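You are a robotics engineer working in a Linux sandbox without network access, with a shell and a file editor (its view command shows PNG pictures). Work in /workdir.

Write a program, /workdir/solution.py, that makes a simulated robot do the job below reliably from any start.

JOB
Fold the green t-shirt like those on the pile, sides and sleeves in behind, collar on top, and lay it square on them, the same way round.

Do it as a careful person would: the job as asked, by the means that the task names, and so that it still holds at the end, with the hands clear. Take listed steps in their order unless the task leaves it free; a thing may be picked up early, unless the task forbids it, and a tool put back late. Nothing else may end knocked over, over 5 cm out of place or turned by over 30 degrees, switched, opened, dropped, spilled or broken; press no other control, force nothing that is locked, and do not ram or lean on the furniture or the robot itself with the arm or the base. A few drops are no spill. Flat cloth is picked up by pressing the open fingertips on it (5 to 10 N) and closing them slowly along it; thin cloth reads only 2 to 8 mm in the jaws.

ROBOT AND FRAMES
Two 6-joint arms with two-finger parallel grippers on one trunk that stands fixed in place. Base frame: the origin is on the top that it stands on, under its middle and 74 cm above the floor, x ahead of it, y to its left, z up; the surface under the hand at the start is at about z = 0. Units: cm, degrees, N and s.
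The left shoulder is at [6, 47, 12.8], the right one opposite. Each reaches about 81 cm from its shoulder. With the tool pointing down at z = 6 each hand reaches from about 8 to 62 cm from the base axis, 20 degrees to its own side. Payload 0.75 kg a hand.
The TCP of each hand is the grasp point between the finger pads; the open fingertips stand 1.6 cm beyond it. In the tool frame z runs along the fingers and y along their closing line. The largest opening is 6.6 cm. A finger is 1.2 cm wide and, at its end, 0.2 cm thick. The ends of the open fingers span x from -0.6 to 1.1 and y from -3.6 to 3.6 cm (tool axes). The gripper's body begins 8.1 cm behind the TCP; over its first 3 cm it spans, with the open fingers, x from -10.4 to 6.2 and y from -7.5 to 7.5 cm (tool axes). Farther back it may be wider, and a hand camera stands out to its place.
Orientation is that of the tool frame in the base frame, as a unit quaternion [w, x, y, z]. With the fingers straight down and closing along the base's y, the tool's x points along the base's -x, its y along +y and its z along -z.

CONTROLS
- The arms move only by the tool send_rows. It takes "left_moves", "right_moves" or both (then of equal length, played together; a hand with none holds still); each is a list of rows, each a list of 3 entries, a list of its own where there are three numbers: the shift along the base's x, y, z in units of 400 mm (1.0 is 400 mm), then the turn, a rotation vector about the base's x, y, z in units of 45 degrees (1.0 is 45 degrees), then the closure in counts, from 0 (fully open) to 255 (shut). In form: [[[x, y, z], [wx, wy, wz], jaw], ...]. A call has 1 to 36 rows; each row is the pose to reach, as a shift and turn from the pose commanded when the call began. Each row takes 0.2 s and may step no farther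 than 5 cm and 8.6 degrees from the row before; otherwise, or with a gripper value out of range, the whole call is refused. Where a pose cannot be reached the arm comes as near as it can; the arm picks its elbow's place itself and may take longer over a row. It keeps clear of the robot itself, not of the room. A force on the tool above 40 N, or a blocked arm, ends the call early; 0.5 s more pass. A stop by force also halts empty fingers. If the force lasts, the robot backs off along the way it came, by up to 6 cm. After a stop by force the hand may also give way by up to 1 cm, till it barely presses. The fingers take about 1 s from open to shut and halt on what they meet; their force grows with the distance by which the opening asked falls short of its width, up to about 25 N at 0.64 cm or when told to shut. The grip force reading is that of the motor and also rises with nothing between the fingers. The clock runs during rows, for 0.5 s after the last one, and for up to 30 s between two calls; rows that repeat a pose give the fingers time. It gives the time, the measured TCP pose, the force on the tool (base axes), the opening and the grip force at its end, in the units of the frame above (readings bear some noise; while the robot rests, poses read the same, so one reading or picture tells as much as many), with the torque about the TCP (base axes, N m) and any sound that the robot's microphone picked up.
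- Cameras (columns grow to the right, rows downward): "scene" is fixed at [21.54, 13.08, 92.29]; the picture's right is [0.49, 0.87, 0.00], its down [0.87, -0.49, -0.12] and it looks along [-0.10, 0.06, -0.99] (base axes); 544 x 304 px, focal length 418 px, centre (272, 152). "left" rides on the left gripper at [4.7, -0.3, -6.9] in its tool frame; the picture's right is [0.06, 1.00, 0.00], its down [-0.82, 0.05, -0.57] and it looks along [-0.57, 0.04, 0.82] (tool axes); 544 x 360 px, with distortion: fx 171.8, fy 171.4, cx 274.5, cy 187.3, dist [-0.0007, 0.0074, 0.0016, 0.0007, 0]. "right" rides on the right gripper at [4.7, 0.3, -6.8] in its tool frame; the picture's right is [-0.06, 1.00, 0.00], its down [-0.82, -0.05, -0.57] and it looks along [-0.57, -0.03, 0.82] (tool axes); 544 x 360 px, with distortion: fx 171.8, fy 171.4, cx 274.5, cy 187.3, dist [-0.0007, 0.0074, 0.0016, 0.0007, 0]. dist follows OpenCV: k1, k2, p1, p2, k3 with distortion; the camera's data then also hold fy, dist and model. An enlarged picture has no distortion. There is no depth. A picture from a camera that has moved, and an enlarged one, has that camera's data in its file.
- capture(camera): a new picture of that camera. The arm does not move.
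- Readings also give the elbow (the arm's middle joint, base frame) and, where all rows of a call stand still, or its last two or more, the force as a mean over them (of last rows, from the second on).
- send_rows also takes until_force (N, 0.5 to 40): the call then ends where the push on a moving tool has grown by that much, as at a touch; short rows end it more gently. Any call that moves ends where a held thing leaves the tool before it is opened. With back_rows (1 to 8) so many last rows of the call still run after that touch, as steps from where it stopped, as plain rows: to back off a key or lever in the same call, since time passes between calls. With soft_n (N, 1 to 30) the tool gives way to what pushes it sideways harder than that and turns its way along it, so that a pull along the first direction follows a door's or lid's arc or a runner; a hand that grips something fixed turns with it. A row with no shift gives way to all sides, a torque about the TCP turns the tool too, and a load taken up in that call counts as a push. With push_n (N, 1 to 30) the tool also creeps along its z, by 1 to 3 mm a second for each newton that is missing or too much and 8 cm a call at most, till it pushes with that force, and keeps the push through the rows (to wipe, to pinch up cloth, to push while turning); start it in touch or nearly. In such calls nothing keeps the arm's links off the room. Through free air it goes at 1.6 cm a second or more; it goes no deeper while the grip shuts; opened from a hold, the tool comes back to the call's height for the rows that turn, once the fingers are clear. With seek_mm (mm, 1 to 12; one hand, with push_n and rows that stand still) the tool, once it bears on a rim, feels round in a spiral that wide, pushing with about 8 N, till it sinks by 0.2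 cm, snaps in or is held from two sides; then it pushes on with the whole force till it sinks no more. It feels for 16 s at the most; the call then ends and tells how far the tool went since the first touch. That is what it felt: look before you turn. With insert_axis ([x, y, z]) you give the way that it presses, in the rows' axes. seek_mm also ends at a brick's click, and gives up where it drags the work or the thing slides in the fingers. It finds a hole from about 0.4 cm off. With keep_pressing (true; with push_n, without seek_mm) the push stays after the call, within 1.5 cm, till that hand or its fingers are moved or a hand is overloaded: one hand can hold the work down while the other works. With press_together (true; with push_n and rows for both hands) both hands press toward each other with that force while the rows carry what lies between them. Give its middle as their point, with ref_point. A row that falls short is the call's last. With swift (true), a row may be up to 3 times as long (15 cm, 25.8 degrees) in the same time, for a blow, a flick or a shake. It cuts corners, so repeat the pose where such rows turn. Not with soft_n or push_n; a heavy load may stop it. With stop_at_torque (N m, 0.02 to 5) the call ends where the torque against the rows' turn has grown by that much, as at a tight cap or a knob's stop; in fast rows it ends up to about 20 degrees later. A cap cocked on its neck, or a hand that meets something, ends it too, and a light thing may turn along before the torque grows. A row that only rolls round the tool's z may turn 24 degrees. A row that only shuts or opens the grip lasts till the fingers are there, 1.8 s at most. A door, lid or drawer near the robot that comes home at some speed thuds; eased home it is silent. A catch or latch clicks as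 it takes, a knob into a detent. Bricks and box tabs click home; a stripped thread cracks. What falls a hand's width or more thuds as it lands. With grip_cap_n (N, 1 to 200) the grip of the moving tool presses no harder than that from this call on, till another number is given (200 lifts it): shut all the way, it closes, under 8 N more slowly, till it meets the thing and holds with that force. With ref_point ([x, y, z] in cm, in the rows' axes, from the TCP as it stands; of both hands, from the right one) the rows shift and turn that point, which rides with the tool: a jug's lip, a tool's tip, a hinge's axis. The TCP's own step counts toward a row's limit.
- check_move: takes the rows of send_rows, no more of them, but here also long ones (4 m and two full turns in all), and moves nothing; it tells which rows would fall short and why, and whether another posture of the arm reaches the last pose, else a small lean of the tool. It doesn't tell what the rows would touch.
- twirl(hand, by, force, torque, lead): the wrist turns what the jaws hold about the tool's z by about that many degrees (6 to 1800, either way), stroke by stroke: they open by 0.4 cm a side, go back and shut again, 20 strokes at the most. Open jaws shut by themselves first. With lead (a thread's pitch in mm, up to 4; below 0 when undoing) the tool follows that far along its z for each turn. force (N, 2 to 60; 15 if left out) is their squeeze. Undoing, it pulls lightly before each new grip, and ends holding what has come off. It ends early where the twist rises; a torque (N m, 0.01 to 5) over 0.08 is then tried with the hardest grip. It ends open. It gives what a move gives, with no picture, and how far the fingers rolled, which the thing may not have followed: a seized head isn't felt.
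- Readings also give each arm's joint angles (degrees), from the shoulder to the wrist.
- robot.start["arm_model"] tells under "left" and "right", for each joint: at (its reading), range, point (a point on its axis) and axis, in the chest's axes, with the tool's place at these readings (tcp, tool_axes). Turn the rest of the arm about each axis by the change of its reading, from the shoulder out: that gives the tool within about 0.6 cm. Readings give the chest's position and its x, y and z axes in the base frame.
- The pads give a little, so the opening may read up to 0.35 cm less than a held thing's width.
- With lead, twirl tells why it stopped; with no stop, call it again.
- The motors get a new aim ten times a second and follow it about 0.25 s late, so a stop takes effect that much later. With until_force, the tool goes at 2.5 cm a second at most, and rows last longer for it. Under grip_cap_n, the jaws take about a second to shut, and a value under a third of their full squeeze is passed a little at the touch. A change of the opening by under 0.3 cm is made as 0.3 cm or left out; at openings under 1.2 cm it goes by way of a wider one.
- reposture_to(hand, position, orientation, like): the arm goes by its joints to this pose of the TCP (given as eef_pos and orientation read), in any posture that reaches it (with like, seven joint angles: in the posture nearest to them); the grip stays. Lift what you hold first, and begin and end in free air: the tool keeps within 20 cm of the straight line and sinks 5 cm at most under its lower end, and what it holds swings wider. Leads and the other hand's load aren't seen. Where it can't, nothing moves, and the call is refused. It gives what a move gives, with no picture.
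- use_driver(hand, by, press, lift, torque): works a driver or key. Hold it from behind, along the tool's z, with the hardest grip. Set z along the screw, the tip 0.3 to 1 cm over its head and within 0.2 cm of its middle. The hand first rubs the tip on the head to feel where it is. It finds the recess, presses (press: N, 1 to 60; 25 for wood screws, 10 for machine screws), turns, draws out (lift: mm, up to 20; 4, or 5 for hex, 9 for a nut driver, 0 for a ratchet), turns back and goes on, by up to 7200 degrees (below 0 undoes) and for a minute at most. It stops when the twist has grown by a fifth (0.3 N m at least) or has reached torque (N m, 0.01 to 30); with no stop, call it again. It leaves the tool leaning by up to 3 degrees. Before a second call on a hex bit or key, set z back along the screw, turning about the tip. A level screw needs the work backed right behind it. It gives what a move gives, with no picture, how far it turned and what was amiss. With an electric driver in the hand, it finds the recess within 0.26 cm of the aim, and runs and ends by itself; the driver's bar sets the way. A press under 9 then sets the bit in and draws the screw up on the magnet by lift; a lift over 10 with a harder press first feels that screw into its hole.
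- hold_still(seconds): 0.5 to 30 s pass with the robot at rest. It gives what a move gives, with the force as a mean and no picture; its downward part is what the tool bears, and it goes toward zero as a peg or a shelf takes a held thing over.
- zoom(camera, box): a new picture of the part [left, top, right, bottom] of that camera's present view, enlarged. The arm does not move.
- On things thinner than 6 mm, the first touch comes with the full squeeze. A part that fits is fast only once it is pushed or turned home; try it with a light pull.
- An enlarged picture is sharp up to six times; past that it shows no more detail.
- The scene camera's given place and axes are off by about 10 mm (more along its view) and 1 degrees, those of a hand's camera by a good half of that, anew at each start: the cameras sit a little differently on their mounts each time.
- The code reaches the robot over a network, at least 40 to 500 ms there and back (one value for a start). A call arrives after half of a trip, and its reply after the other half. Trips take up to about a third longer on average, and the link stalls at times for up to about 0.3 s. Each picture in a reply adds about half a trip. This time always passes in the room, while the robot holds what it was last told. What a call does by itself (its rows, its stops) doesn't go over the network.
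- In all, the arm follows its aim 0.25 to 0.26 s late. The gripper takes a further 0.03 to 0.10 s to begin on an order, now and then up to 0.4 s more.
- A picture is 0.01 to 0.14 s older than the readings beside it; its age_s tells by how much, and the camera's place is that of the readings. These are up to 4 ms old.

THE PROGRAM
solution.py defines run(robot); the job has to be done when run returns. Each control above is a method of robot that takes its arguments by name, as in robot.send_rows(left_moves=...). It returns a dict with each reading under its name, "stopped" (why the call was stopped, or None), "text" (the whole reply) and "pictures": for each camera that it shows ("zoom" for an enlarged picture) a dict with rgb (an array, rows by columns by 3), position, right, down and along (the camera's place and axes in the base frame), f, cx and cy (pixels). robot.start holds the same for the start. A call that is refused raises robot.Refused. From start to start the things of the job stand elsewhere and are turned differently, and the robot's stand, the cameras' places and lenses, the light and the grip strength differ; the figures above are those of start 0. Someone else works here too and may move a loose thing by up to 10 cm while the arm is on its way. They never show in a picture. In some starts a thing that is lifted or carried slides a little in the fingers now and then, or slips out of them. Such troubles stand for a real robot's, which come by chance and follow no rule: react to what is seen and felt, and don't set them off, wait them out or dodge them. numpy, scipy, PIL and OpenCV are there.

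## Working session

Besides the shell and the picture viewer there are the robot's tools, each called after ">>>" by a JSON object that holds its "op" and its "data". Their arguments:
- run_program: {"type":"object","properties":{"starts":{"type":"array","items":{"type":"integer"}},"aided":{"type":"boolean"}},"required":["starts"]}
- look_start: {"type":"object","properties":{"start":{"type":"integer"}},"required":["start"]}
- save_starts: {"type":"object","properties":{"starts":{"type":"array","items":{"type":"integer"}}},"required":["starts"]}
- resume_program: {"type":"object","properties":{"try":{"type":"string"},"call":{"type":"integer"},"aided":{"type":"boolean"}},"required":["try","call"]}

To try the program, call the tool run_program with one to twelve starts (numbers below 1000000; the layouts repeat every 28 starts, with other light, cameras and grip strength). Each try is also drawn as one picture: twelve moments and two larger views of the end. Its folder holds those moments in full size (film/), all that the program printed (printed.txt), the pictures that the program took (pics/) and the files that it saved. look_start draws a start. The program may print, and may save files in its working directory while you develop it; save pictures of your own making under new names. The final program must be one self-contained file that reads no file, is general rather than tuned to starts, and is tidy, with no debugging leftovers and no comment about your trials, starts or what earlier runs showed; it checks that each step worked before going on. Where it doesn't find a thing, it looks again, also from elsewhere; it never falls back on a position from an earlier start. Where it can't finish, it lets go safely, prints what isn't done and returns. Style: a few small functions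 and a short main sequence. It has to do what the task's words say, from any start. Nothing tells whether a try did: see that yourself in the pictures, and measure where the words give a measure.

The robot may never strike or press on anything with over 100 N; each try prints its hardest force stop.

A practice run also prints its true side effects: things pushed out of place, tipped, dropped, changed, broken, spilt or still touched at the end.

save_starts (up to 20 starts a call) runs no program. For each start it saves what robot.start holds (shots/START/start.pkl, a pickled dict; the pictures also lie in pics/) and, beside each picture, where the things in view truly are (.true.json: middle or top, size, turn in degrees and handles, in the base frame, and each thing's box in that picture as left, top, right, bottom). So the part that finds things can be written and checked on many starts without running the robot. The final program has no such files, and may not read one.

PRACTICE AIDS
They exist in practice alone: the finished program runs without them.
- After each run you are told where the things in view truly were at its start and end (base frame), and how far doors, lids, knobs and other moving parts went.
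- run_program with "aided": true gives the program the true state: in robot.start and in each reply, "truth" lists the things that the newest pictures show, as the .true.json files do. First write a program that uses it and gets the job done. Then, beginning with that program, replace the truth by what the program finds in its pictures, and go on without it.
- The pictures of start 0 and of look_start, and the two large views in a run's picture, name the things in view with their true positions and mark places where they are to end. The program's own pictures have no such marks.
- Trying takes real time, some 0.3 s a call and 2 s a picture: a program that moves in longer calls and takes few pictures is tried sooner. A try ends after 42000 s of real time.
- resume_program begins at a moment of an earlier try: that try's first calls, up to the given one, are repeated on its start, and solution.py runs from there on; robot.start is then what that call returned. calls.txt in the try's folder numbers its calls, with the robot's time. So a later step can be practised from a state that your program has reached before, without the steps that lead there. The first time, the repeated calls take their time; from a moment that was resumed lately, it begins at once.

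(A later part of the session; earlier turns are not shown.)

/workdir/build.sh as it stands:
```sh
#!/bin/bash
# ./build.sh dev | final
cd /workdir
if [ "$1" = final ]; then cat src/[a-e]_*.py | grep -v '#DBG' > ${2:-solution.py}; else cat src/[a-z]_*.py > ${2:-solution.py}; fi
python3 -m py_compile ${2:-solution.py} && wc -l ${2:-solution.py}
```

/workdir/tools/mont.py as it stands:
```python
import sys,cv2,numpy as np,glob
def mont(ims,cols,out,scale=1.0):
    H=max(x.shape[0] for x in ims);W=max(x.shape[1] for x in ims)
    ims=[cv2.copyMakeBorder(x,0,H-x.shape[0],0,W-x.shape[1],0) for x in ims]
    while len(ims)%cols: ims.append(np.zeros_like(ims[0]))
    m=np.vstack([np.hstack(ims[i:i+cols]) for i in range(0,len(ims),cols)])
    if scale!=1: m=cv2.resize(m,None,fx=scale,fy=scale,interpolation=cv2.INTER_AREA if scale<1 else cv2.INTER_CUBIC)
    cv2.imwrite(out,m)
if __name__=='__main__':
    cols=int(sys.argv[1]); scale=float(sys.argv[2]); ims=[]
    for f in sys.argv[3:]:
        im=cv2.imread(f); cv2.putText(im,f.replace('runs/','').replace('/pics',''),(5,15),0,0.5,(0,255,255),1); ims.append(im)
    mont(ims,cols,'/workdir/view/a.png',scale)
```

```bash
cd /workdir; cat src/b_vision.py src/c_find.py; cat dev/dry.py; cat tools/key.sh
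```

```text
# ---------------------------------------------------------------- pictures

def colour_masks(rgb):
    """The shirt, the pile, the print's red roof and the dark robot, with the table taken as white."""
    colours = cv2.GaussianBlur(rgb, (3, 3), 0).astype(np.float32) + 6
    palest = colours.min(2)
    white = np.median(colours[palest >= np.percentile(palest[::4, ::4], 92)], 0)
    r, g, b = cv2.split(colours / white)
    shirt, pile = (g > 1.17 * r) & (g > 1.05 * b), (r > 1.5 * b) & (r > g)
    light = np.maximum(r, g)
    return dict(shirt=shirt, pile=pile, roof=(r > 1.7 * g) & (r > 1.7 * b), light=light,
                dark=(light < 0.4) & ~shirt & ~pile)


def project(picture, points):
    d = points - picture['position']
    depth = np.maximum(d @ picture['along'], 1e-3)
    return (picture['cx'] + picture['f'] * (d @ picture['right']) / depth,
            picture['cy'] + picture.get('fy', picture['f']) * (d @ picture['down']) / depth)


def rays(picture, u, v):
    return (np.outer((u - picture['cx']) / picture['f'], picture['right']) + picture['along']
            + np.outer((v - picture['cy']) / picture.get('fy', picture['f']), picture['down']))


def fingertips(opening):
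    return np.array([FINGERTIP * [1, s, 1] + [0, s * opening / 2, 0] for s in (-1, 1)])


def mount_error(picture, at, opening):
    """How far a hand's camera sits from its given place (tool axes), by where the fingertips show."""
    turn, tips = rotation(at), fingertips(opening)
    u, v = project(picture, at[:3] + turn.apply(tips))
    top, found = int(v.mean()) - 30, []
    grey, cloth = picture['light'], picture['shirt']
    for side, left in ((1, int(u.mean()) - 110), (-1, int(u.mean()) + 5)):
        box = np.s_[top:top + 85, left:left + 105]
        low, high = np.percentile(grey[box], [5, 85])
        dark = (grey[box] < low + 0.4 * (high - low)) & ~cloth[box]
        count, labels = cv2.connectedComponents(
            cv2.morphologyEx(dark.astype(np.uint8), cv2.MORPH_OPEN, np.ones((3, 3))))
        if count < 2:
            return None
        rows, columns = np.nonzero(labels == np.bincount(labels[-12:].ravel(), minlength=count)[1:].argmax() + 1)
        outermost = side * columns - 1.2 * rows
        corner = outermost > outermost.max() - 1
        found.append([columns[corner].mean() + left, rows[corner].mean() + top])
    sight = turn.inv().apply(rays(picture, *np.transpose(found)))
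    across = np.eye(3) - np.einsum('ni,nj->nij', sight, sight) / (sight ** 2).sum(1)[:, None, None]
    error = (np.linalg.solve(across.sum(0), np.einsum('nij,nj->i', across, tips))
             - turn.inv().apply(picture['position'] - at[:3]))
    return error if np.linalg.norm(error) < 2.4 else None


def hidden_by_robot(picture):
    """Pixels that show the dark robot, or lie where the camera's own fingers are."""
    width = 21 if 'tips' in picture else 5
    hidden = cv2.morphologyEx(picture['dark'].astype(np.uint8), cv2.MORPH_OPEN, np.ones((width, width)))
    if 'tips' in picture:
        u, v = project(picture, picture['tips'])
        rows, columns = np.indices(hidden.shape)
        below, aside = rows - v.mean(), abs(columns - u.mean()) - abs(u[1] - u[0]) / 2
        hidden |= (below > 0.1 * aside - 5) & (aside > 0.25 * below - 4)
    return cv2.dilate(hidden, np.ones((5, 5))) > 0


def sample(layer, points):
    return map_coordinates(layer.astype(float), ((points - ORIGIN) / CELL).T, order=1, mode='nearest')


def clearance(mask):
    """The distance of each cell from the nearest one outside the mask."""
    return cv2.distanceTransform(mask.astype(np.uint8), cv2.DIST_L2, 5) * CELL


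def largest_patch(mask, convex=False):
    """The largest patch of a mask, with its holes filled."""
    contours, _ = cv2.findContours(mask.astype(np.uint8), cv2.RETR_EXTERNAL, cv2.CHAIN_APPROX_NONE)
    largest = [cv2.convexHull(c) if convex else c for c in sorted(contours, key=cv2.contourArea)[-1:]]
    return cv2.drawContours(np.zeros(mask.shape, np.uint8), largest, -1, 1, -1) > 0


class View:
    """A top view of the shirt or the pile, with the parts that the camera could not see."""

    def __init__(self, picture, thing='shirt', z=0.5, offsets=None):
        self.picture, self.thing, self.z = picture, thing, z
        self.pixels = project(picture, np.dstack([GRID, np.full(GRID.shape[:2], z)]))
        self.hidden = self.layer(hidden_by_robot(picture), outside=1)
        self.coloured = self.layer(picture[thing])
        self.patch = largest_patch(self.coloured | self.layer(picture['roof']) & (clearance(~self.coloured) < 3),
                                   convex=thing == 'pile')
        holes = (self.patch & ~self.coloured & (clearance(self.patch) > 1)).astype(np.uint8)
        self.plain = self.patch & ~largest_patch(cv2.morphologyEx(holes, cv2.MORPH_OPEN, np.ones((5, 5))))
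        self.offsets = [] if offsets is None else offsets

    def layer(self, mask, outside=0):
        u, v = (np.clip(c, -9, 1e4).astype(np.float32) for c in self.pixels)
        return cv2.remap(mask.astype(np.float32), u, v, cv2.INTER_LINEAR, borderValue=outside) > 0.5

    def outline(self):
        """Evenly spaced points round the cloth, anticlockwise."""
        if self.patch.sum() * CELL ** 2 < 60:
            raise Hidden(f'the {self.thing} is not in view')
        contours, _ = cv2.findContours(self.patch.astype(np.uint8), cv2.RETR_EXTERNAL, cv2.CHAIN_APPROX_NONE)
        points = ORIGIN + CELL * contours[0][:, 0, ::-1]
        points = sum(np.roll(points, k, 0) for k in range(-2, 3)) / 5
        way = np.r_[0, np.cumsum(np.linalg.norm(np.diff(points, axis=0), axis=1))]
        return np.column_stack([np.interp(np.arange(0, way[-1], CELL), way, c) for c in points.T])

    def shows(self, points):
        """Which of these points lie clear of everything hidden."""
        return sample(clearance(~self.hidden), points) > 0.8

    def require(self, points, share=0.9):
        if self.shows(points).sum() <= share * len(points):
            raise Hidden(f'the {self.thing} is partly hidden')

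    def expected_offset(self, hand, xy):
        """What to take from a place in this view to get the hand's reading there."""
        weights = [(1 if h == hand else 0.3) / (np.sum((at - xy) ** 2) + 100) for h, at, _ in self.offsets]
        return np.average([o for _, _, o in self.offsets], 0, weights) if weights else np.zeros(2)


def rough_offset(view, close, centre, expected, search):
    """The shift, up to search cm from the expected one, that lays a close view best on a wider one."""
    reach, half = int(search / CELL), int(14 / CELL)
    wide = np.where(view.hidden, 0, np.where(view.plain, 1, -1))
    near = np.where(close.hidden, 0, np.where(close.coloured, 1, -1)) * np.exp(-((GRID - centre) ** 2).sum(2) / 98)

    def cut(layer, middle, size):
        i, j = np.round((middle - ORIGIN) / CELL).astype(int) + 2 * size
        return np.pad(layer, 2 * size)[i - size:i + size, j - size:j + size].astype(np.float32)

    near = cut(near, centre, half)
    score = cv2.matchTemplate(cut(wide, centre + expected, half + reach), near, cv2.TM_CCORR) / max(abs(near).sum(), 1)
    shifts = CELL * (np.dstack(np.indices(score.shape)) - reach)
    best = np.unravel_index(np.argmax(score - 0.25 * (shifts ** 2).sum(2) / search ** 2), score.shape)
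    return expected + shifts[best]


def register(view, picture, expected, search):
    """The place of a hand's fingertips in a view less their read place, and the share of edges that agree."""
    pivot = picture['tips'].mean(0)
    close = View(picture, view.thing, view.z)
    start = np.r_[rough_offset(view, close, pivot[:2], expected, search), 0, 0, 0, 0]
    cloth = cv2.medianBlur(picture[view.thing].astype(np.uint8), 5)
    v, u = np.nonzero((cv2.morphologyEx(cloth, cv2.MORPH_GRADIENT, np.ones((3, 3))) > 0) & ~hidden_by_robot(picture))
    sight = rays(picture, u[::5], v[::5])
    distance = cv2.GaussianBlur(clearance(~view.plain) - clearance(view.plain) + CELL * (view.plain - 0.5), (0, 0), 1)

    def spots(error):
        turn = Rotation.from_rotvec(error[3:], degrees=True)
        camera, turned = pivot + error[:3] + turn.apply(picture['position'] - pivot), turn.apply(sight)
        return camera[:2] + turned[:, :2] * (view.z - camera[2]) / np.minimum(turned[:, 2:], -1e-3)

    def misfit(error):
        off = sample(distance, spots(error)) / (0.35 + 0.005 * spread ** 2)
        return np.r_[0.5 * off / np.sqrt(1 + off ** 2), (error - start) / [1, 1, 0.4, 2.5, 2.5, 1.5]]

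    spread = np.linalg.norm(spots(start) - start[:2] - pivot[:2], axis=1)
    used = (spread < 20) & (sample(clearance(~view.hidden), spots(start)) > 1) & (sample(distance, spots(start)) > -2.5)
    if used.sum() < 20:
        return start[:2], 0.0
    sight, spread = sight[used], spread[used]
    fit = least_squares(misfit, start, x_scale=[1, 1, 1, 4, 4, 4], max_nfev=20)
    register.last = fit.x, spots(fit.x), start[:2] #DBG
    return fit.x[:2], np.mean(abs(fit.fun[:-6]) < 0.42)


# ---------------------------------------------------------------- places on the cloth

def stretch(outline, index, first, last):
    """The part of an outline from first to last cm beyond one of its points."""
    steps = np.arange(round(first / CELL), round(last / CELL), 1 if last > first else -1)
    return outline[(index + steps) % len(outline)]


def fit_line(points):
    """The middle and direction of a row of points, and how far they stray from straight."""
    middle = points.mean(0)
    direction = np.linalg.svd(points - middle, full_matrices=False)[2][0]
    direction *= np.sign(direction @ (points[-1] - points[0]))
    return middle, direction, abs((points - middle) @ left_of(direction)).max()


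def bends(outline):
    """By how many degrees an outline turns left at each of its points."""
    span = int(2 / CELL)
    before, after = outline - np.roll(outline, span, 0), np.roll(outline, -span, 0) - outline
    return wrap(bearing(after.T) - bearing(before.T))


def find_tip(view, near=None):
    """The point that sticks out farthest on the side of a place, or else of the robot, and the way it points."""
    outline, middle = view.outline(), GRID[view.patch].mean(0)
    view.require(outline, 0.7)
    out, towards = outline - middle, 180 if near is None else bearing(near - middle)
    index = np.argmax(np.linalg.norm(out, axis=1) * (abs(wrap(bearing(out.T) - towards)) < 50))
    view.require(stretch(outline, index, -4, 4))
    return outline[index], unit(out[index])


def find_hem(view, sleeve):
    """The hem's corner, farthest from the held sleeve, and the hem's direction from there."""
    outline = view.outline()
    length = np.linalg.norm(outline - sleeve, axis=1)
    index = np.argmax(length + 0.05 * np.minimum(bends(outline), 80))
    view.require(stretch(outline, index, -10, 10))
    middle, along, crooked = fit_line(stretch(outline, index, -1, -8))
    side_middle, side, _ = fit_line(stretch(outline, index, 1, 5))
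    angle = wrap(bearing(along) - bearing(side))
    find_hem.last = length[index], angle, crooked, bearing(along) #DBG
    doubt = np.clip(50.5 - length[index], 0, 2) / 2       # a corner that lies short may be folded under
    if length[index] < 45 or abs(angle - 92) > 25 - 13 * doubt or crooked > 0.5 - 0.2 * doubt or bearing(along) > 142:
        raise Failed('the hem does not lie flat')
    return middle + along * ((side_middle - middle) @ left_of(side)) / (along @ left_of(side)), along


def find_print(view):
    """The middle of the printed house and the direction of its roof, which points to the collar."""
    depth = clearance(view.patch)
    roof = largest_patch((depth > 1.2) & view.layer(view.picture['roof']))
    near = clearance(~roof) < 6.5
    wall = largest_patch((depth > 0.5) & near & ~view.coloured & ~roof)
    if roof.sum() * CELL ** 2 < 3 or wall.sum() * CELL ** 2 < 10:
        view.require(view.outline(), 0.97)
        raise Failed(f'the print on the {view.thing} does not show')
    return GRID[roof | wall].mean(0), unit(GRID[roof].mean(0) - GRID[wall].mean(0))


def find_shoulder(view):
    """Where the collar meets the shoulder seam on the wearer's left, and the seam's direction."""
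    outline = view.outline()
    house, up = find_print(view)
    guess = house + 15.5 * up - 5.8 * left_of(up)
    score = bends(outline) - np.sum((outline - guess) ** 2, 1)
    index = np.argmax(score)
    view.require(stretch(outline, index, -10, 10))
    middle, along, crooked = fit_line(stretch(outline, index, -1.5, -9.5))
    neck = fit_line(stretch(outline, index, 1, 10))[1]
    find_shoulder.last = score[index], wrap(bearing(along) - bearing(up)), crooked, wrap(bearing(neck) - bearing(up)),np.linalg.norm(outline[index]-guess) #DBG
    if score[index] < 20 or crooked > 0.8 or abs(wrap(bearing(neck) - bearing(up) - 90)) > 30:
        raise Failed('the shoulder does not lie flat')
    return middle + along * ((outline[index] - middle) @ along), along


def fit_sides(points, centre, up):
    """The direction of two long edges on either side of a centre, and how far to its left each of them lies."""
    for _ in range(3):
        along, across = (points - centre) @ up, (points - centre) @ left_of(up)
        edges = [across < -3, across > 3]
        if min(edge.sum() for edge in edges) < 10:
            raise Hidden('the edges of the cloth do not show')
        up = unit(up + np.mean([np.polyfit(along[edge], across[edge], 1)[0] for edge in edges]) * left_of(up))
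    return up, np.array([np.median((points[edge] - centre) @ left_of(up)) for edge in edges])


def find_oblong(view, up):
    """The middle, lengthwise direction, length and width of a folded garment, and how far it sticks out of them."""
    outline, centre = view.outline(), GRID[view.patch].mean(0)
    for _ in range(2):
        along = (outline - centre) @ up
        up, sides = fit_sides(outline[abs(along) < 0.36 * np.ptp(along)], centre, up)
    along, across = (outline - centre) @ up, (outline - centre) @ left_of(up) - sides.mean()
    inner = along[abs(across) < 0.4 * np.ptp(sides)]
    ends = np.array([np.percentile(inner[inner < 0], 30), np.percentile(inner[inner > 0], 85)])
    beyond = np.maximum(abs(along - ends.mean()) - np.ptp(ends) / 2, abs(across) - np.ptp(sides) / 2)
    return Oblong(centre + ends.mean() * up + sides.mean() * left_of(up), up, np.ptp(ends), np.ptp(sides), beyond.max())


def find_strip(view):
    """The shirt with its sides folded in, with the middle of the cross fold as its middle."""
    house, up = find_print(view)
    outline = view.outline()
    for _ in range(2):
        fold = house - (FOLD_AT - PRINT_AT) * up
        edges = outline[abs((outline - fold) @ up - 2) < 14]
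        view.require(edges, 0.75)
        up, sides = fit_sides(edges[view.shows(edges)], fold, up)
    middle = fold + sides.mean() * left_of(up)
    beyond = abs((outline - middle) @ left_of(up)) - np.ptp(sides) / 2
    return Oblong(middle, up, np.ptp(outline @ up), np.ptp(sides), beyond.max())


def find_folded(view):
    view.require(view.outline())
    return find_oblong(view, find_print(view)[1])


def find_pile(view):
    """The pile; a dark edge may be its shadow, so that only matters where its shape is odd."""
    pile = find_oblong(view, find_print(view)[1])
    filled = view.patch.sum() * CELL ** 2 / (pile.length * pile.width)
    if filled < 0.93 or abs(pile.width / pile.length - 0.875) > 0.04:
        view.require(view.outline())
    return pile


def find_push(before, view, centre):
    """By how much the top of the pile has shifted, and turned about a centre, between two views of one camera."""
    def top(v):
        return v.coloured & ~v.layer(v.picture['roof'])

    def bare(v):
        return clearance(~v.hidden & ~v.layer(v.picture['shirt'])) > 1

    def misfit(push):
        places = centre + turned(edge - centre - push[:2], -push[2])
        off = np.where(sample(known, places) > 0.5, sample(distance, places) / 0.4, 0.5)
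        return np.r_[off / np.sqrt(1 + off ** 2), push / [3, 3, 10]]

    solid = cv2.morphologyEx(top(view).astype(np.uint8), cv2.MORPH_OPEN, np.ones((3, 3)))
    edge = GRID[(solid > 0) & (clearance(solid) < 1.1 * CELL) & bare(view)]
    known, old = bare(before), top(before)
    distance = cv2.GaussianBlur(clearance(~old) - clearance(old) + CELL * old, (0, 0), 1)
    if len(edge) * CELL < 15:
        return np.zeros(3)
    guesses = [np.array([x, y, angle], float) for x in range(-10, 11) for y in range(-10, 11) for angle in (-14, -7, 0, 7, 14)]
    guess = min(guesses, key=lambda push: np.sum(misfit(push) ** 2))
    fit = least_squares(misfit, guess + 0.01, x_scale=[1, 1, 4], diff_step=None)
    find_push.last = len(edge) * CELL, np.mean(abs(fit.fun[:-3]) < 0.7), np.mean(abs(misfit(np.zeros(3))[:-3]) < 0.7) #DBG
    return fit.x if np.mean(abs(fit.fun[:-3]) < 0.7) > 0.7 else np.zeros(3)
"""Dry run of the dev build against a kinematic stand-in: dry.py starts [overrides] ; pictures come from run 017."""
import sys,os,pickle,glob,json,time; sys.path.insert(0,'/workdir/dev')
import lib, numpy as np
from mock import Mock
os.makedirs('/tmp/dry',exist_ok=True); os.chdir('/tmp/dry'); os.system('rm -rf /tmp/dry/*')
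def arr(p): return {k:(np.array(v,float) if k in('position','right','down','along') else v) for k,v in p.items()}
def stack():
    f=sys._getframe(); names=[]; thing=None
    while f: names.append(f.f_code.co_name); thing=thing or f.f_locals.get('thing'); f=f.f_back
    return names,thing
class M(Mock):
    def __init__(s,i,rec):
        super().__init__(i%28); s.rec=rec; s.w={h:6.6 for h in lib.HANDS}; s.i=i; s.rows=0; s.calls=0
    def reply(s,**k):
        o=super().reply(**k); o['stopped']=None
        for h in lib.HANDS: o[h+'_gripper_width']=s.w[h]
        return o
    def send_rows(s,**k):
        for h in lib.HANDS:
            if k.get(h+'_moves'): s.w[h]=max(0.65 if 'take_strip' in stack()[0] else 0.4,6.6*(1-k[h+'_moves'][-1][2]/255))
        s.rows+=len(k.get('left_moves') or k['right_moves']); s.calls+=1
        json.dumps(k); return super().send_rows(**k)
    def check_move(s,**k): json.dumps(k); return s.reply()
    def capture(s,camera):
        s.t+=.4; names,thing=stack(); p=s.start['pictures'][camera]
        for fn,nm in(('take_hem','takehem.survey'),('take_shoulder','takeshoulder.survey'),('lay',"takehem.survey")):
            if camera=='scene' and fn in names: p=pickle.load(open(sorted(glob.glob(f'/workdir/runs/{s.rec}/*_{nm}_scene.pkl'))[-1],'rb'))['pic']
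        return s.reply(pictures={camera:arr(p)})
for i in map(int,sys.argv[1].split(',')):
    G={'__name__':'sol'}; exec(open('/tmp/dev_build.py').read(),G)
    G['mount_error']=lambda *a:np.zeros(3)
    G['register']=lambda view,picture,expected,search:(np.zeros(2),1.0)
    G['View'].require=lambda *a:None
    _fs=G['fold_sides']; last={}
    def fs(arms,cells):
        _fs(arms,cells); up=G['heading'](G['STRIP_BEARING']); ac=G['left_of'](up); clear=(cells@ac).max()+3
        c=np.array([G['STRIP_X'],max(G['STRIP_Y'],(clear-G['STRIP_X']*ac[0])/ac[1])]); last['s']=G['Oblong'](c+20.5*up+10.5*ac,up,47,21,0)
    G['fold_sides']=fs; G['find_strip']=lambda v:last['s']
    if len(sys.argv)>2: G['VARIANTS']={i:eval(sys.argv[2])}
    t=time.process_time(); os.makedirs(f'/tmp/dry/start{i}',exist_ok=True); os.chdir(f'/tmp/dry/start{i}')
    m=M(i,'017_start2'); G['run'](m); print(i,'sim time',round(m.t),'rows',m.rows,'calls',m.calls,'cpu',round(time.process_time()-t,1)); sys.stdout.flush(); os.system('grep -E "^(DROPS|FAILED|NOTE)" log.txt')
    W={}
    for v,st,row,ch in G['STRAINS']:
        if v>W.get(st,[0.5])[0]: W[st]=(round(v,1),{h[0]:p.round().astype(int).tolist() for h,p in row.items()})
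    for st in W: print('    ',st,*W[st])
#!/bin/bash
# key.sh run starts...
r=$1; shift
for s in "$@"; do echo "== $s"; grep -E '^(START|GRASP|STRIP|PILE|DROPS|FAILED|RESULT|NOTE)|!! (stopped|the .* leant|.*out of reach)' /workdir/runs/${r}_start$s/log.txt | sed -E 's/np.float64//g; s/array//g; s/([0-9]\.[0-9][0-9])[0-9]+/\1/g; s/ +/ /g' | cut -c1-200; done
```

```bash
cd /workdir/runs; for s in 8 36 14 25; do echo == $s; grep -E 'carry|pressandshut' 018_start$s/log.txt | grep rows | tail -n 9 | sed -E 's/real=[0-9\/]+//; s/F=\[[^]]*\]//g; s/layonpile.//; s/, /,/g' | cut -c1-230; done
```

```text
== 8
== 36
#118 carry rows=9 t=226.4  | l [45.4,22.7,16.8,-83.4,3.2,-27.8] err=[-0.7,-0.0,-0.7,-0.2,-1.2,0.6]  w=0.58 | r [46.4,10.9,16.4,96.6,11.4,45.6] err=[-0.4,-0.1,0.7,0.1,-1.5,-2.6]  w=0.56
#119 carry rows=9 t=229.1  | l [31.5,21.1,15.3,-83.4,3.2,-27.8] err=[0.4,0.2,0.7,0.0,-0.5,0.8]  w=0.58 | r [32.5,9.2,14.9,96.6,-3.2,27.8] err=[0.1,-0.0,-1.5,0.3,-0.1,-0.6]  w=0.54
#121 carry rows=14 t=233.1  | l [35.0,-19.3,15.0,-105.2,-1.1,-53.7] err=[-0.2,0.2,-0.4,0.5,-0.3,0.9]  w=0.58 | r [34.3,-31.2,15.0,76.8,-22.0,1.2] err=[0.2,0.3,-0.1,0.3,0.4,0.7]  w=0.54
#123 carry rows=4 t=234.9  | l [27.0,-18.9,20.1,-105.2,-7.0,-48.5] err=[0.3,-0.6,-0.0,0.8,0.0,1.0]  w=0.58 | r [26.3,-30.8,20.1,76.8,-22.0,1.2] err=[0.4,-0.2,-0.0,0.3,0.7,0.1]  w=0.54
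#125 carry rows=5 t=237.0  | l [17.6,-18.3,15.1,-105.4,-11.4,-36.6] err=[-0.1,0.1,-0.4,-0.7,0.0,-0.1]  w=0.58 | r [16.9,-30.3,15.1,76.6,-22.5,1.5] err=[-0.1,-0.1,0.2,-0.0,0.1,-0.1]  w=0.54
#127 carry rows=5 t=239.1  | l [10.3,-17.9,5.6,-105.4,-11.4,-36.6] err=[0.3,0.4,0.6,-0.0,0.7,-1.5]  w=0.58 | r [9.6,-29.9,5.6,76.6,-22.5,1.5] err=[0.1,0.1,-0.2,-0.3,0.9,1.0]  w=0.54
#128 carry rows=1 t=240.0  | l [10.3,-17.9,5.6,-105.4,-11.4,-36.6] err=[0.1,0.2,0.4,0.1,0.4,-0.7]  w=0.58 | r [9.6,-29.9,5.6,76.6,-22.5,1.5] err=[-0.1,-0.0,-0.3,-0.1,0.6,0.6]  w=0.54
== 14
#104 carry rows=9 t=187.9  | l [45.9,22.8,17.0,-84.5,2.7,-27.9] err=[-0.5,0.2,-0.9,0.3,-1.0,0.8]  w=0.65 | r [46.0,9.6,16.4,95.5,9.5,42.9] err=[-0.6,-0.3,1.7,-0.3,-1.6,-2.4]  w=0.43
#105 carry rows=9 t=190.5  | l [31.9,21.5,15.6,-84.5,2.7,-27.9] err=[0.4,0.4,0.8,0.2,-0.4,0.7]  w=0.65 | r [32.1,8.3,15.0,95.5,-2.7,27.9] err=[0.0,0.0,-1.4,-0.0,-0.3,-0.9]  w=0.43
#107 carry rows=15 t=194.4  | l [37.2,-16.6,15.0,-131.1,-7.5,-53.9] err=[-0.0,0.1,-0.3,0.4,-0.4,0.7]  w=0.62 | r [30.7,-28.1,15.0,50.9,-19.2,10.7] err=[0.1,0.2,-0.6,0.5,0.9,0.5]  w=0.43
#109 carry rows=5 t=196.2  | l [30.2,-12.7,20.1,-131.1,-19.3,-42.7] err=[0.6,-0.4,-0.2,1.4,0.4,0.9]  w=0.62 | r [23.8,-24.2,20.1,50.9,-19.2,10.7] err=[0.1,-0.4,-0.5,-0.1,-0.1,-0.7]  w=0.43
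#111 carry rows=6 t=198.2  | l [22.0,-8.1,15.1,-131.1,-26.5,-27.3] err=[-0.1,0.1,0.5,-0.7,-0.3,-0.4]  w=0.62 | r [15.6,-19.7,15.1,50.9,-19.2,10.7] err=[0.2,-0.1,-0.3,0.1,1.2,0.2]  w=0.43
#113 carry rows=5 t=199.9  | l [15.6,-4.5,5.6,-131.1,-26.5,-27.3] err=[-0.1,0.2,-0.1,-0.2,0.3,-0.8]  w=0.62 | r [9.2,-16.1,5.6,50.9,-19.2,10.7] err=[-0.0,0.0,0.1,-0.1,0.3,0.1]  w=0.43
#114 carry rows=1 t=200.7  | l [15.6,-4.5,5.6,-131.1,-26.5,-27.3] err=[-0.1,0.3,-0.2,0.1,0.4,-0.6]  w=0.62 | r [9.2,-16.1,5.6,50.9,-19.2,10.7] err=[-0.1,0.0,0.0,-0.1,0.3,0.2]  w=0.43
== 25
```

```bash
cd /workdir; cat dev/t_seq.py; cat dev/t_end.py; cat dev/t_track.py; ls runs/018_start*/*placed* runs/017_start*/*placed* | wc -l
```

```text
"""t_seq.py out stages run_dirs...: top views (x up) of stages, one row a run"""
import sys,pickle,glob,cv2,numpy as np,importlib.util,os
sys.path.insert(0,'/workdir/tools')
from mont import mont
spec=importlib.util.spec_from_file_location('s','/tmp/dev_build.py'); S=importlib.util.module_from_spec(spec); spec.loader.exec_module(S)
def thing(d,n): return ([x for x in d['truth'] or [] if n in x['name']] or [None])[0]
ims=[]; K=float(os.environ.get('K',5)); X0,X1,Y0,Y1=eval(os.environ.get('BOX','-6,62,-42,30')); stages=sys.argv[2].split(',')
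for r in sys.argv[3:]:
    for st in stages:
        fs=sorted(glob.glob(f'{r}/*_{st}_scene.pkl'))
        if not fs: ims.append(np.zeros((int((X1-X0)*K),int((Y1-Y0)*K),3),np.uint8)); continue
        d=pickle.load(open(fs[-1],'rb')); p=d['pic']; g=thing(d,'green')
        a,b=np.mgrid[X1:X0:int((X1-X0)*K)*1j,Y1:Y0:int((Y1-Y0)*K)*1j]
        u,w=S.project(p,np.dstack([a,b,np.full(a.shape,1.)])); im=cv2.remap(np.ascontiguousarray(p['rgb'][...,::-1]),u.astype(np.float32),w.astype(np.float32),cv2.INTER_CUBIC)
        im=np.clip(im*(190/np.percentile(p['rgb'],90))*1.25,0,255).astype(np.uint8)
        px=lambda q:(int((Y1-q[1])*K),int((X1-q[0])*K))
        if g and not os.environ.get('PLAIN'):
            cv2.circle(im,px(g['neck']),2,(0,0,255),-1)
            for q,c in zip(g['own_corners'],[(255,0,0),(255,255,0),(0,255,255),(255,0,255)]): cv2.circle(im,px(q),2,c,-1)
        cv2.putText(im,r.split('runs/')[-1].replace('_start','/')+' '+st,(4,14),0,.45,(0,0,255),1); ims.append(im)
mont(ims,int(os.environ.get('COLS',len(stages))),sys.argv[1])
"""t_end.py out cols stage run_dirs...: top views of a stage in the true frame of the pile"""
import sys,pickle,glob,cv2,numpy as np,importlib.util
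sys.path.insert(0,'/workdir/tools')
from mont import mont
spec=importlib.util.spec_from_file_location('s','/tmp/dev_build.py'); S=importlib.util.module_from_spec(spec); spec.loader.exec_module(S)
def load(f):
    d=pickle.load(open(f,'rb')); p=dict(d['pic']); p.update(S.colour_masks(p['rgb'])); return d,p
def thing(d,n): return ([x for x in d['truth'] or [] if n in x['name']] or [None])[0]
ims=[]; K=int(__import__('os').environ.get('K',10)); H=19
for r in sys.argv[4:]:
    first=sorted(glob.glob(r+'/*_scene.pkl'))[0]
    d0,p0=load(first); y0=thing(d0,'yellow')
    try: v=S.View(p0,'pile',3.5); off=S.find_oblong(v,S.heading(y0['yaw']+90)).middle-y0['centre'][:2]
    except Exception as e: off=np.zeros(2)
    for st in sys.argv[3].split(','):
      for f in sorted(glob.glob(f'{r}/*_{st}_scene.pkl'))[-1:]:
        d,p=load(f); y=thing(d,'yellow') or y0; g=thing(d,'green')
        if y0 is None: y0=y; off=S.find_oblong(S.View(p0,'pile',3.5),S.heading(y0['yaw']+90)).middle-y0['centre'][:2]
        c=np.array(y['centre'][:2]); up=S.heading(y['yaw']+90); lf=S.left_of(up)
        a,b=np.mgrid[H:-H:2*H*K*1j,H:-H:2*H*K*1j]
        pts=np.dstack([c+off+a[...,None]*up+b[...,None]*lf,np.full(a.shape,4.6)])
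        u,w=S.project(p,pts); im=cv2.remap(np.ascontiguousarray(p['rgb'][...,::-1]),u.astype(np.float32),w.astype(np.float32),cv2.INTER_CUBIC)
        im=np.clip(im*(190/np.percentile(p['rgb'],90))*1.25,0,255).astype(np.uint8)
        loc=lambda q:np.array([(np.array(q[:2])-c)@up,(np.array(q[:2])-c)@lf])
        px=lambda l:(int((H-l[1])*K),int((H-l[0])*K))
        cv2.rectangle(im,px((12.2,10.75)),px((-12.2,-10.75)),(255,255,255),1)
        name=r.split('runs/')[-1].replace('_start','/')+' '+st
        if g:
            for q in g['corners']+[g['neck']]: cv2.circle(im,px(loc(q)),3,(0,0,255),-1)
            for q in g['own_corners']: cv2.circle(im,px(loc(q)),3,(255,0,0),-1)
            print(name,'corners',[loc(q).round(1).tolist() for q in g['corners']],'neck',loc(g['neck']).round(1),'top',g['top_z'],'pile moved',np.round(c-y0['centre'][:2],1),y['yaw']-y0['yaw'])
        cv2.putText(im,name,(4,14),0,.5,(0,0,255),1); ims.append(im)
mont(ims,int(sys.argv[2]),sys.argv[1])
import sys,pickle,glob,numpy as np,importlib.util
spec=importlib.util.spec_from_file_location('s','/tmp/dev_build.py'); S=importlib.util.module_from_spec(spec); spec.loader.exec_module(S)
def thing(d,n): return ([x for x in d['truth'] or [] if n in x['name']] or [None])[0]
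for r in sys.argv[2:]:
    y=[y for y in (thing(pickle.load(open(f,'rb')),'yellow') for f in sorted(glob.glob(r+'/*survey_scene.pkl'))[::-1]) if y][0]
    c=np.array(y['centre'][:2]); up=S.heading(y['yaw']+90); lf=S.left_of(up)
    loc=lambda q:np.round([(np.array(q[:2])-c)@up,(np.array(q[:2])-c)@lf,q[2]],1).tolist()
    print(r,c,y['yaw']+90)
    for st in sys.argv[1].split(','):
      for f in sorted(glob.glob(f'{r}/*_{st}_scene.pkl')):
        d=pickle.load(open(f,'rb')); g=thing(d,'green'); yy=thing(d,'yellow')
        L,R=(loc(S.read_pose(d['reading'],h)[:3]) for h in S.HANDS)
        print(f'  {st:7s} L',L,'R',R,'neck',loc(g['neck']),'hem',loc(g['own_corners'][0]),loc(g['own_corners'][1]),'sl',loc(g['own_corners'][3]),loc(g['own_corners'][2]),'Y',yy and (loc(yy['centre'])[:2],yy['yaw']-y['yaw']))
17
```

```bash
cd /workdir; ./build.sh dev /tmp/dev_build.py; R=$(ls -d runs/018_start*/*placed* | xargs -n1 dirname); K=8 python3 dev/t_end.py view/a.png 6 ride,placed,end $R | cut -c1-170
```

```text
1027 /tmp/dev_build.py
018/0 ride corners [[-3.2, 9.9], [-4.8, -9.8], [10.6, -13.4], [13.3, 8.8]] neck [12.7 -2.2] top 18.0 pile moved [0. 0.] 0.0
018/0 placed corners [[-9.7, 10.2], [-11.7, -9.2], [8.4, -13.9], [11.0, 9.6]] neck [11.5 -2.6] top 8.5 pile moved [-0.1  0. ] 0.0
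018/0 end corners [[-11.0, 10.5], [-12.6, -8.7], [8.3, -13.9], [11.1, 9.5]] neck [11.4 -2.8] top 7.3 pile moved [0. 0.] 1.0
018/10 ride corners [[-3.2, 9.2], [-4.4, -9.0], [8.5, -13.6], [11.6, 8.8]] neck [12.9 -2.3] top 17.6 pile moved [0. 0.] 0.0
018/10 placed corners [[-9.3, 9.2], [-11.4, -8.3], [8.4, -12.3], [11.1, 8.0]] neck [11.3 -3.3] top 7.6 pile moved [0. 0.] 0.0
018/10 end corners [[-10.7, 9.8], [-12.6, -8.3], [8.4, -12.3], [8.9, 10.8]] neck [11.3 -3.3] top 7.4 pile moved [0. 0.] 0.0
018/11 ride corners [[14.5, 7.8], [-3.3, 9.4], [-4.4, -10.1], [10.8, -14.5]] neck [13.2 -1.7] top 17.5 pile moved [0. 0.] 0.0
018/11 placed corners [[11.1, 8.3], [-10.1, 9.4], [-11.6, -10.2], [8.0, -15.0]] neck [11.6 -1.7] top 7.6 pile moved [0. 0.] 0.0
018/11 end corners [[11.1, 8.3], [-11.0, 9.4], [-13.3, -9.2], [8.1, -14.8]] neck [11.5 -1.6] top 7.6 pile moved [0.2 0.1] 0.0
018/14 ride corners [[-6.5, 9.6], [-4.2, -9.5], [13.8, -10.4], [12.6, 10.6]] neck [13.4  3.2] top 17.4 pile moved [ 0.  -0.8] -8.0
018/14 placed corners [[-13.3, 8.4], [-10.9, -10.6], [10.3, -10.7], [5.3, 14.5]] neck [10.1  3.4] top 8.3 pile moved [ 0.  -0.8] -8.0
018/14 end corners [[-15.4, 7.1], [-12.1, -11.1], [10.3, -10.7], [5.4, 14.4]] neck [10.1  3.4] top 7.7 pile moved [ 0.  -0.8] -8.0
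018/27 ride corners [[12.8, 10.2], [-3.5, 9.6], [-2.8, -10.4], [11.0, -13.9]] neck [12.9 -0.8] top 18.1 pile moved [0. 0.] 0.0
018/27 placed corners [[10.2, 10.4], [-10.6, 9.2], [-10.3, -10.1], [8.8, -13.9]] neck [11.6 -1. ] top 8.0 pile moved [0. 0.] 0.0
018/27 end corners [[10.2, 10.3], [-12.3, 8.9], [-12.6, -9.9], [8.8, -13.8]] neck [11.6 -1. ] top 7.6 pile moved [0. 0.] 0.0
018/36 ride corners [[-2.1, 9.2], [-1.5, -9.1], [12.4, -14.1], [15.6, 10.6]] neck [15.7 -0.7] top 18.1 pile moved [-2.7 -0.1] -8.0
018/36 placed corners [[-8.5, 8.8], [-8.8, -10.1], [11.3, -14.5], [11.8, 10.6]] neck [12.8 -1.1] top 8.4 pile moved [-2.7 -0.1] -8.0
018/36 end corners [[-10.3, 8.3], [-9.9, -10.2], [11.3, -14.3], [11.9, 10.6]] neck [12.7 -1.1] top 7.8 pile moved [-2.7 -0.1] -8.0
018/7 ride corners [[-4.0, 9.4], [-4.5, -9.5], [10.3, -13.6], [11.8, 10.8]] neck [13.1 -0.9] top 17.6 pile moved [0. 0.] 0.0
018/7 placed corners [[-11.0, 9.7], [-12.2, -9.1], [8.2, -13.1], [7.9, 12.3]] neck [10.1  0.1] top 7.8 pile moved [-0.1  0. ] 0.0
018/7 end corners [[-12.5, 9.4], [-12.6, -9.8], [8.2, -13.0], [7.8, 12.2]] neck [10.2  0.1] top 7.8 pile moved [ 0.  -0.1] 2.0
018/9 ride corners [[-3.7, 9.5], [-2.8, -9.9], [12.8, -11.0], [13.8, 10.0]] neck [13.1  0.2] top 17.9 pile moved [0. 0.] 0.0
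018/9 placed corners [[-9.6, 9.9], [-10.7, -9.7], [9.4, -11.8], [11.2, 10.1]] neck [11.8 -0.4] top 8.0 pile moved [0. 0.] 0.0
018/9 end corners [[-11.9, 9.3], [-11.4, -10.1], [9.6, -11.7], [11.3, 10.1]] neck [11.9 -0.4] top 7.7 pile moved [-0.1  0. ] 0.0
```

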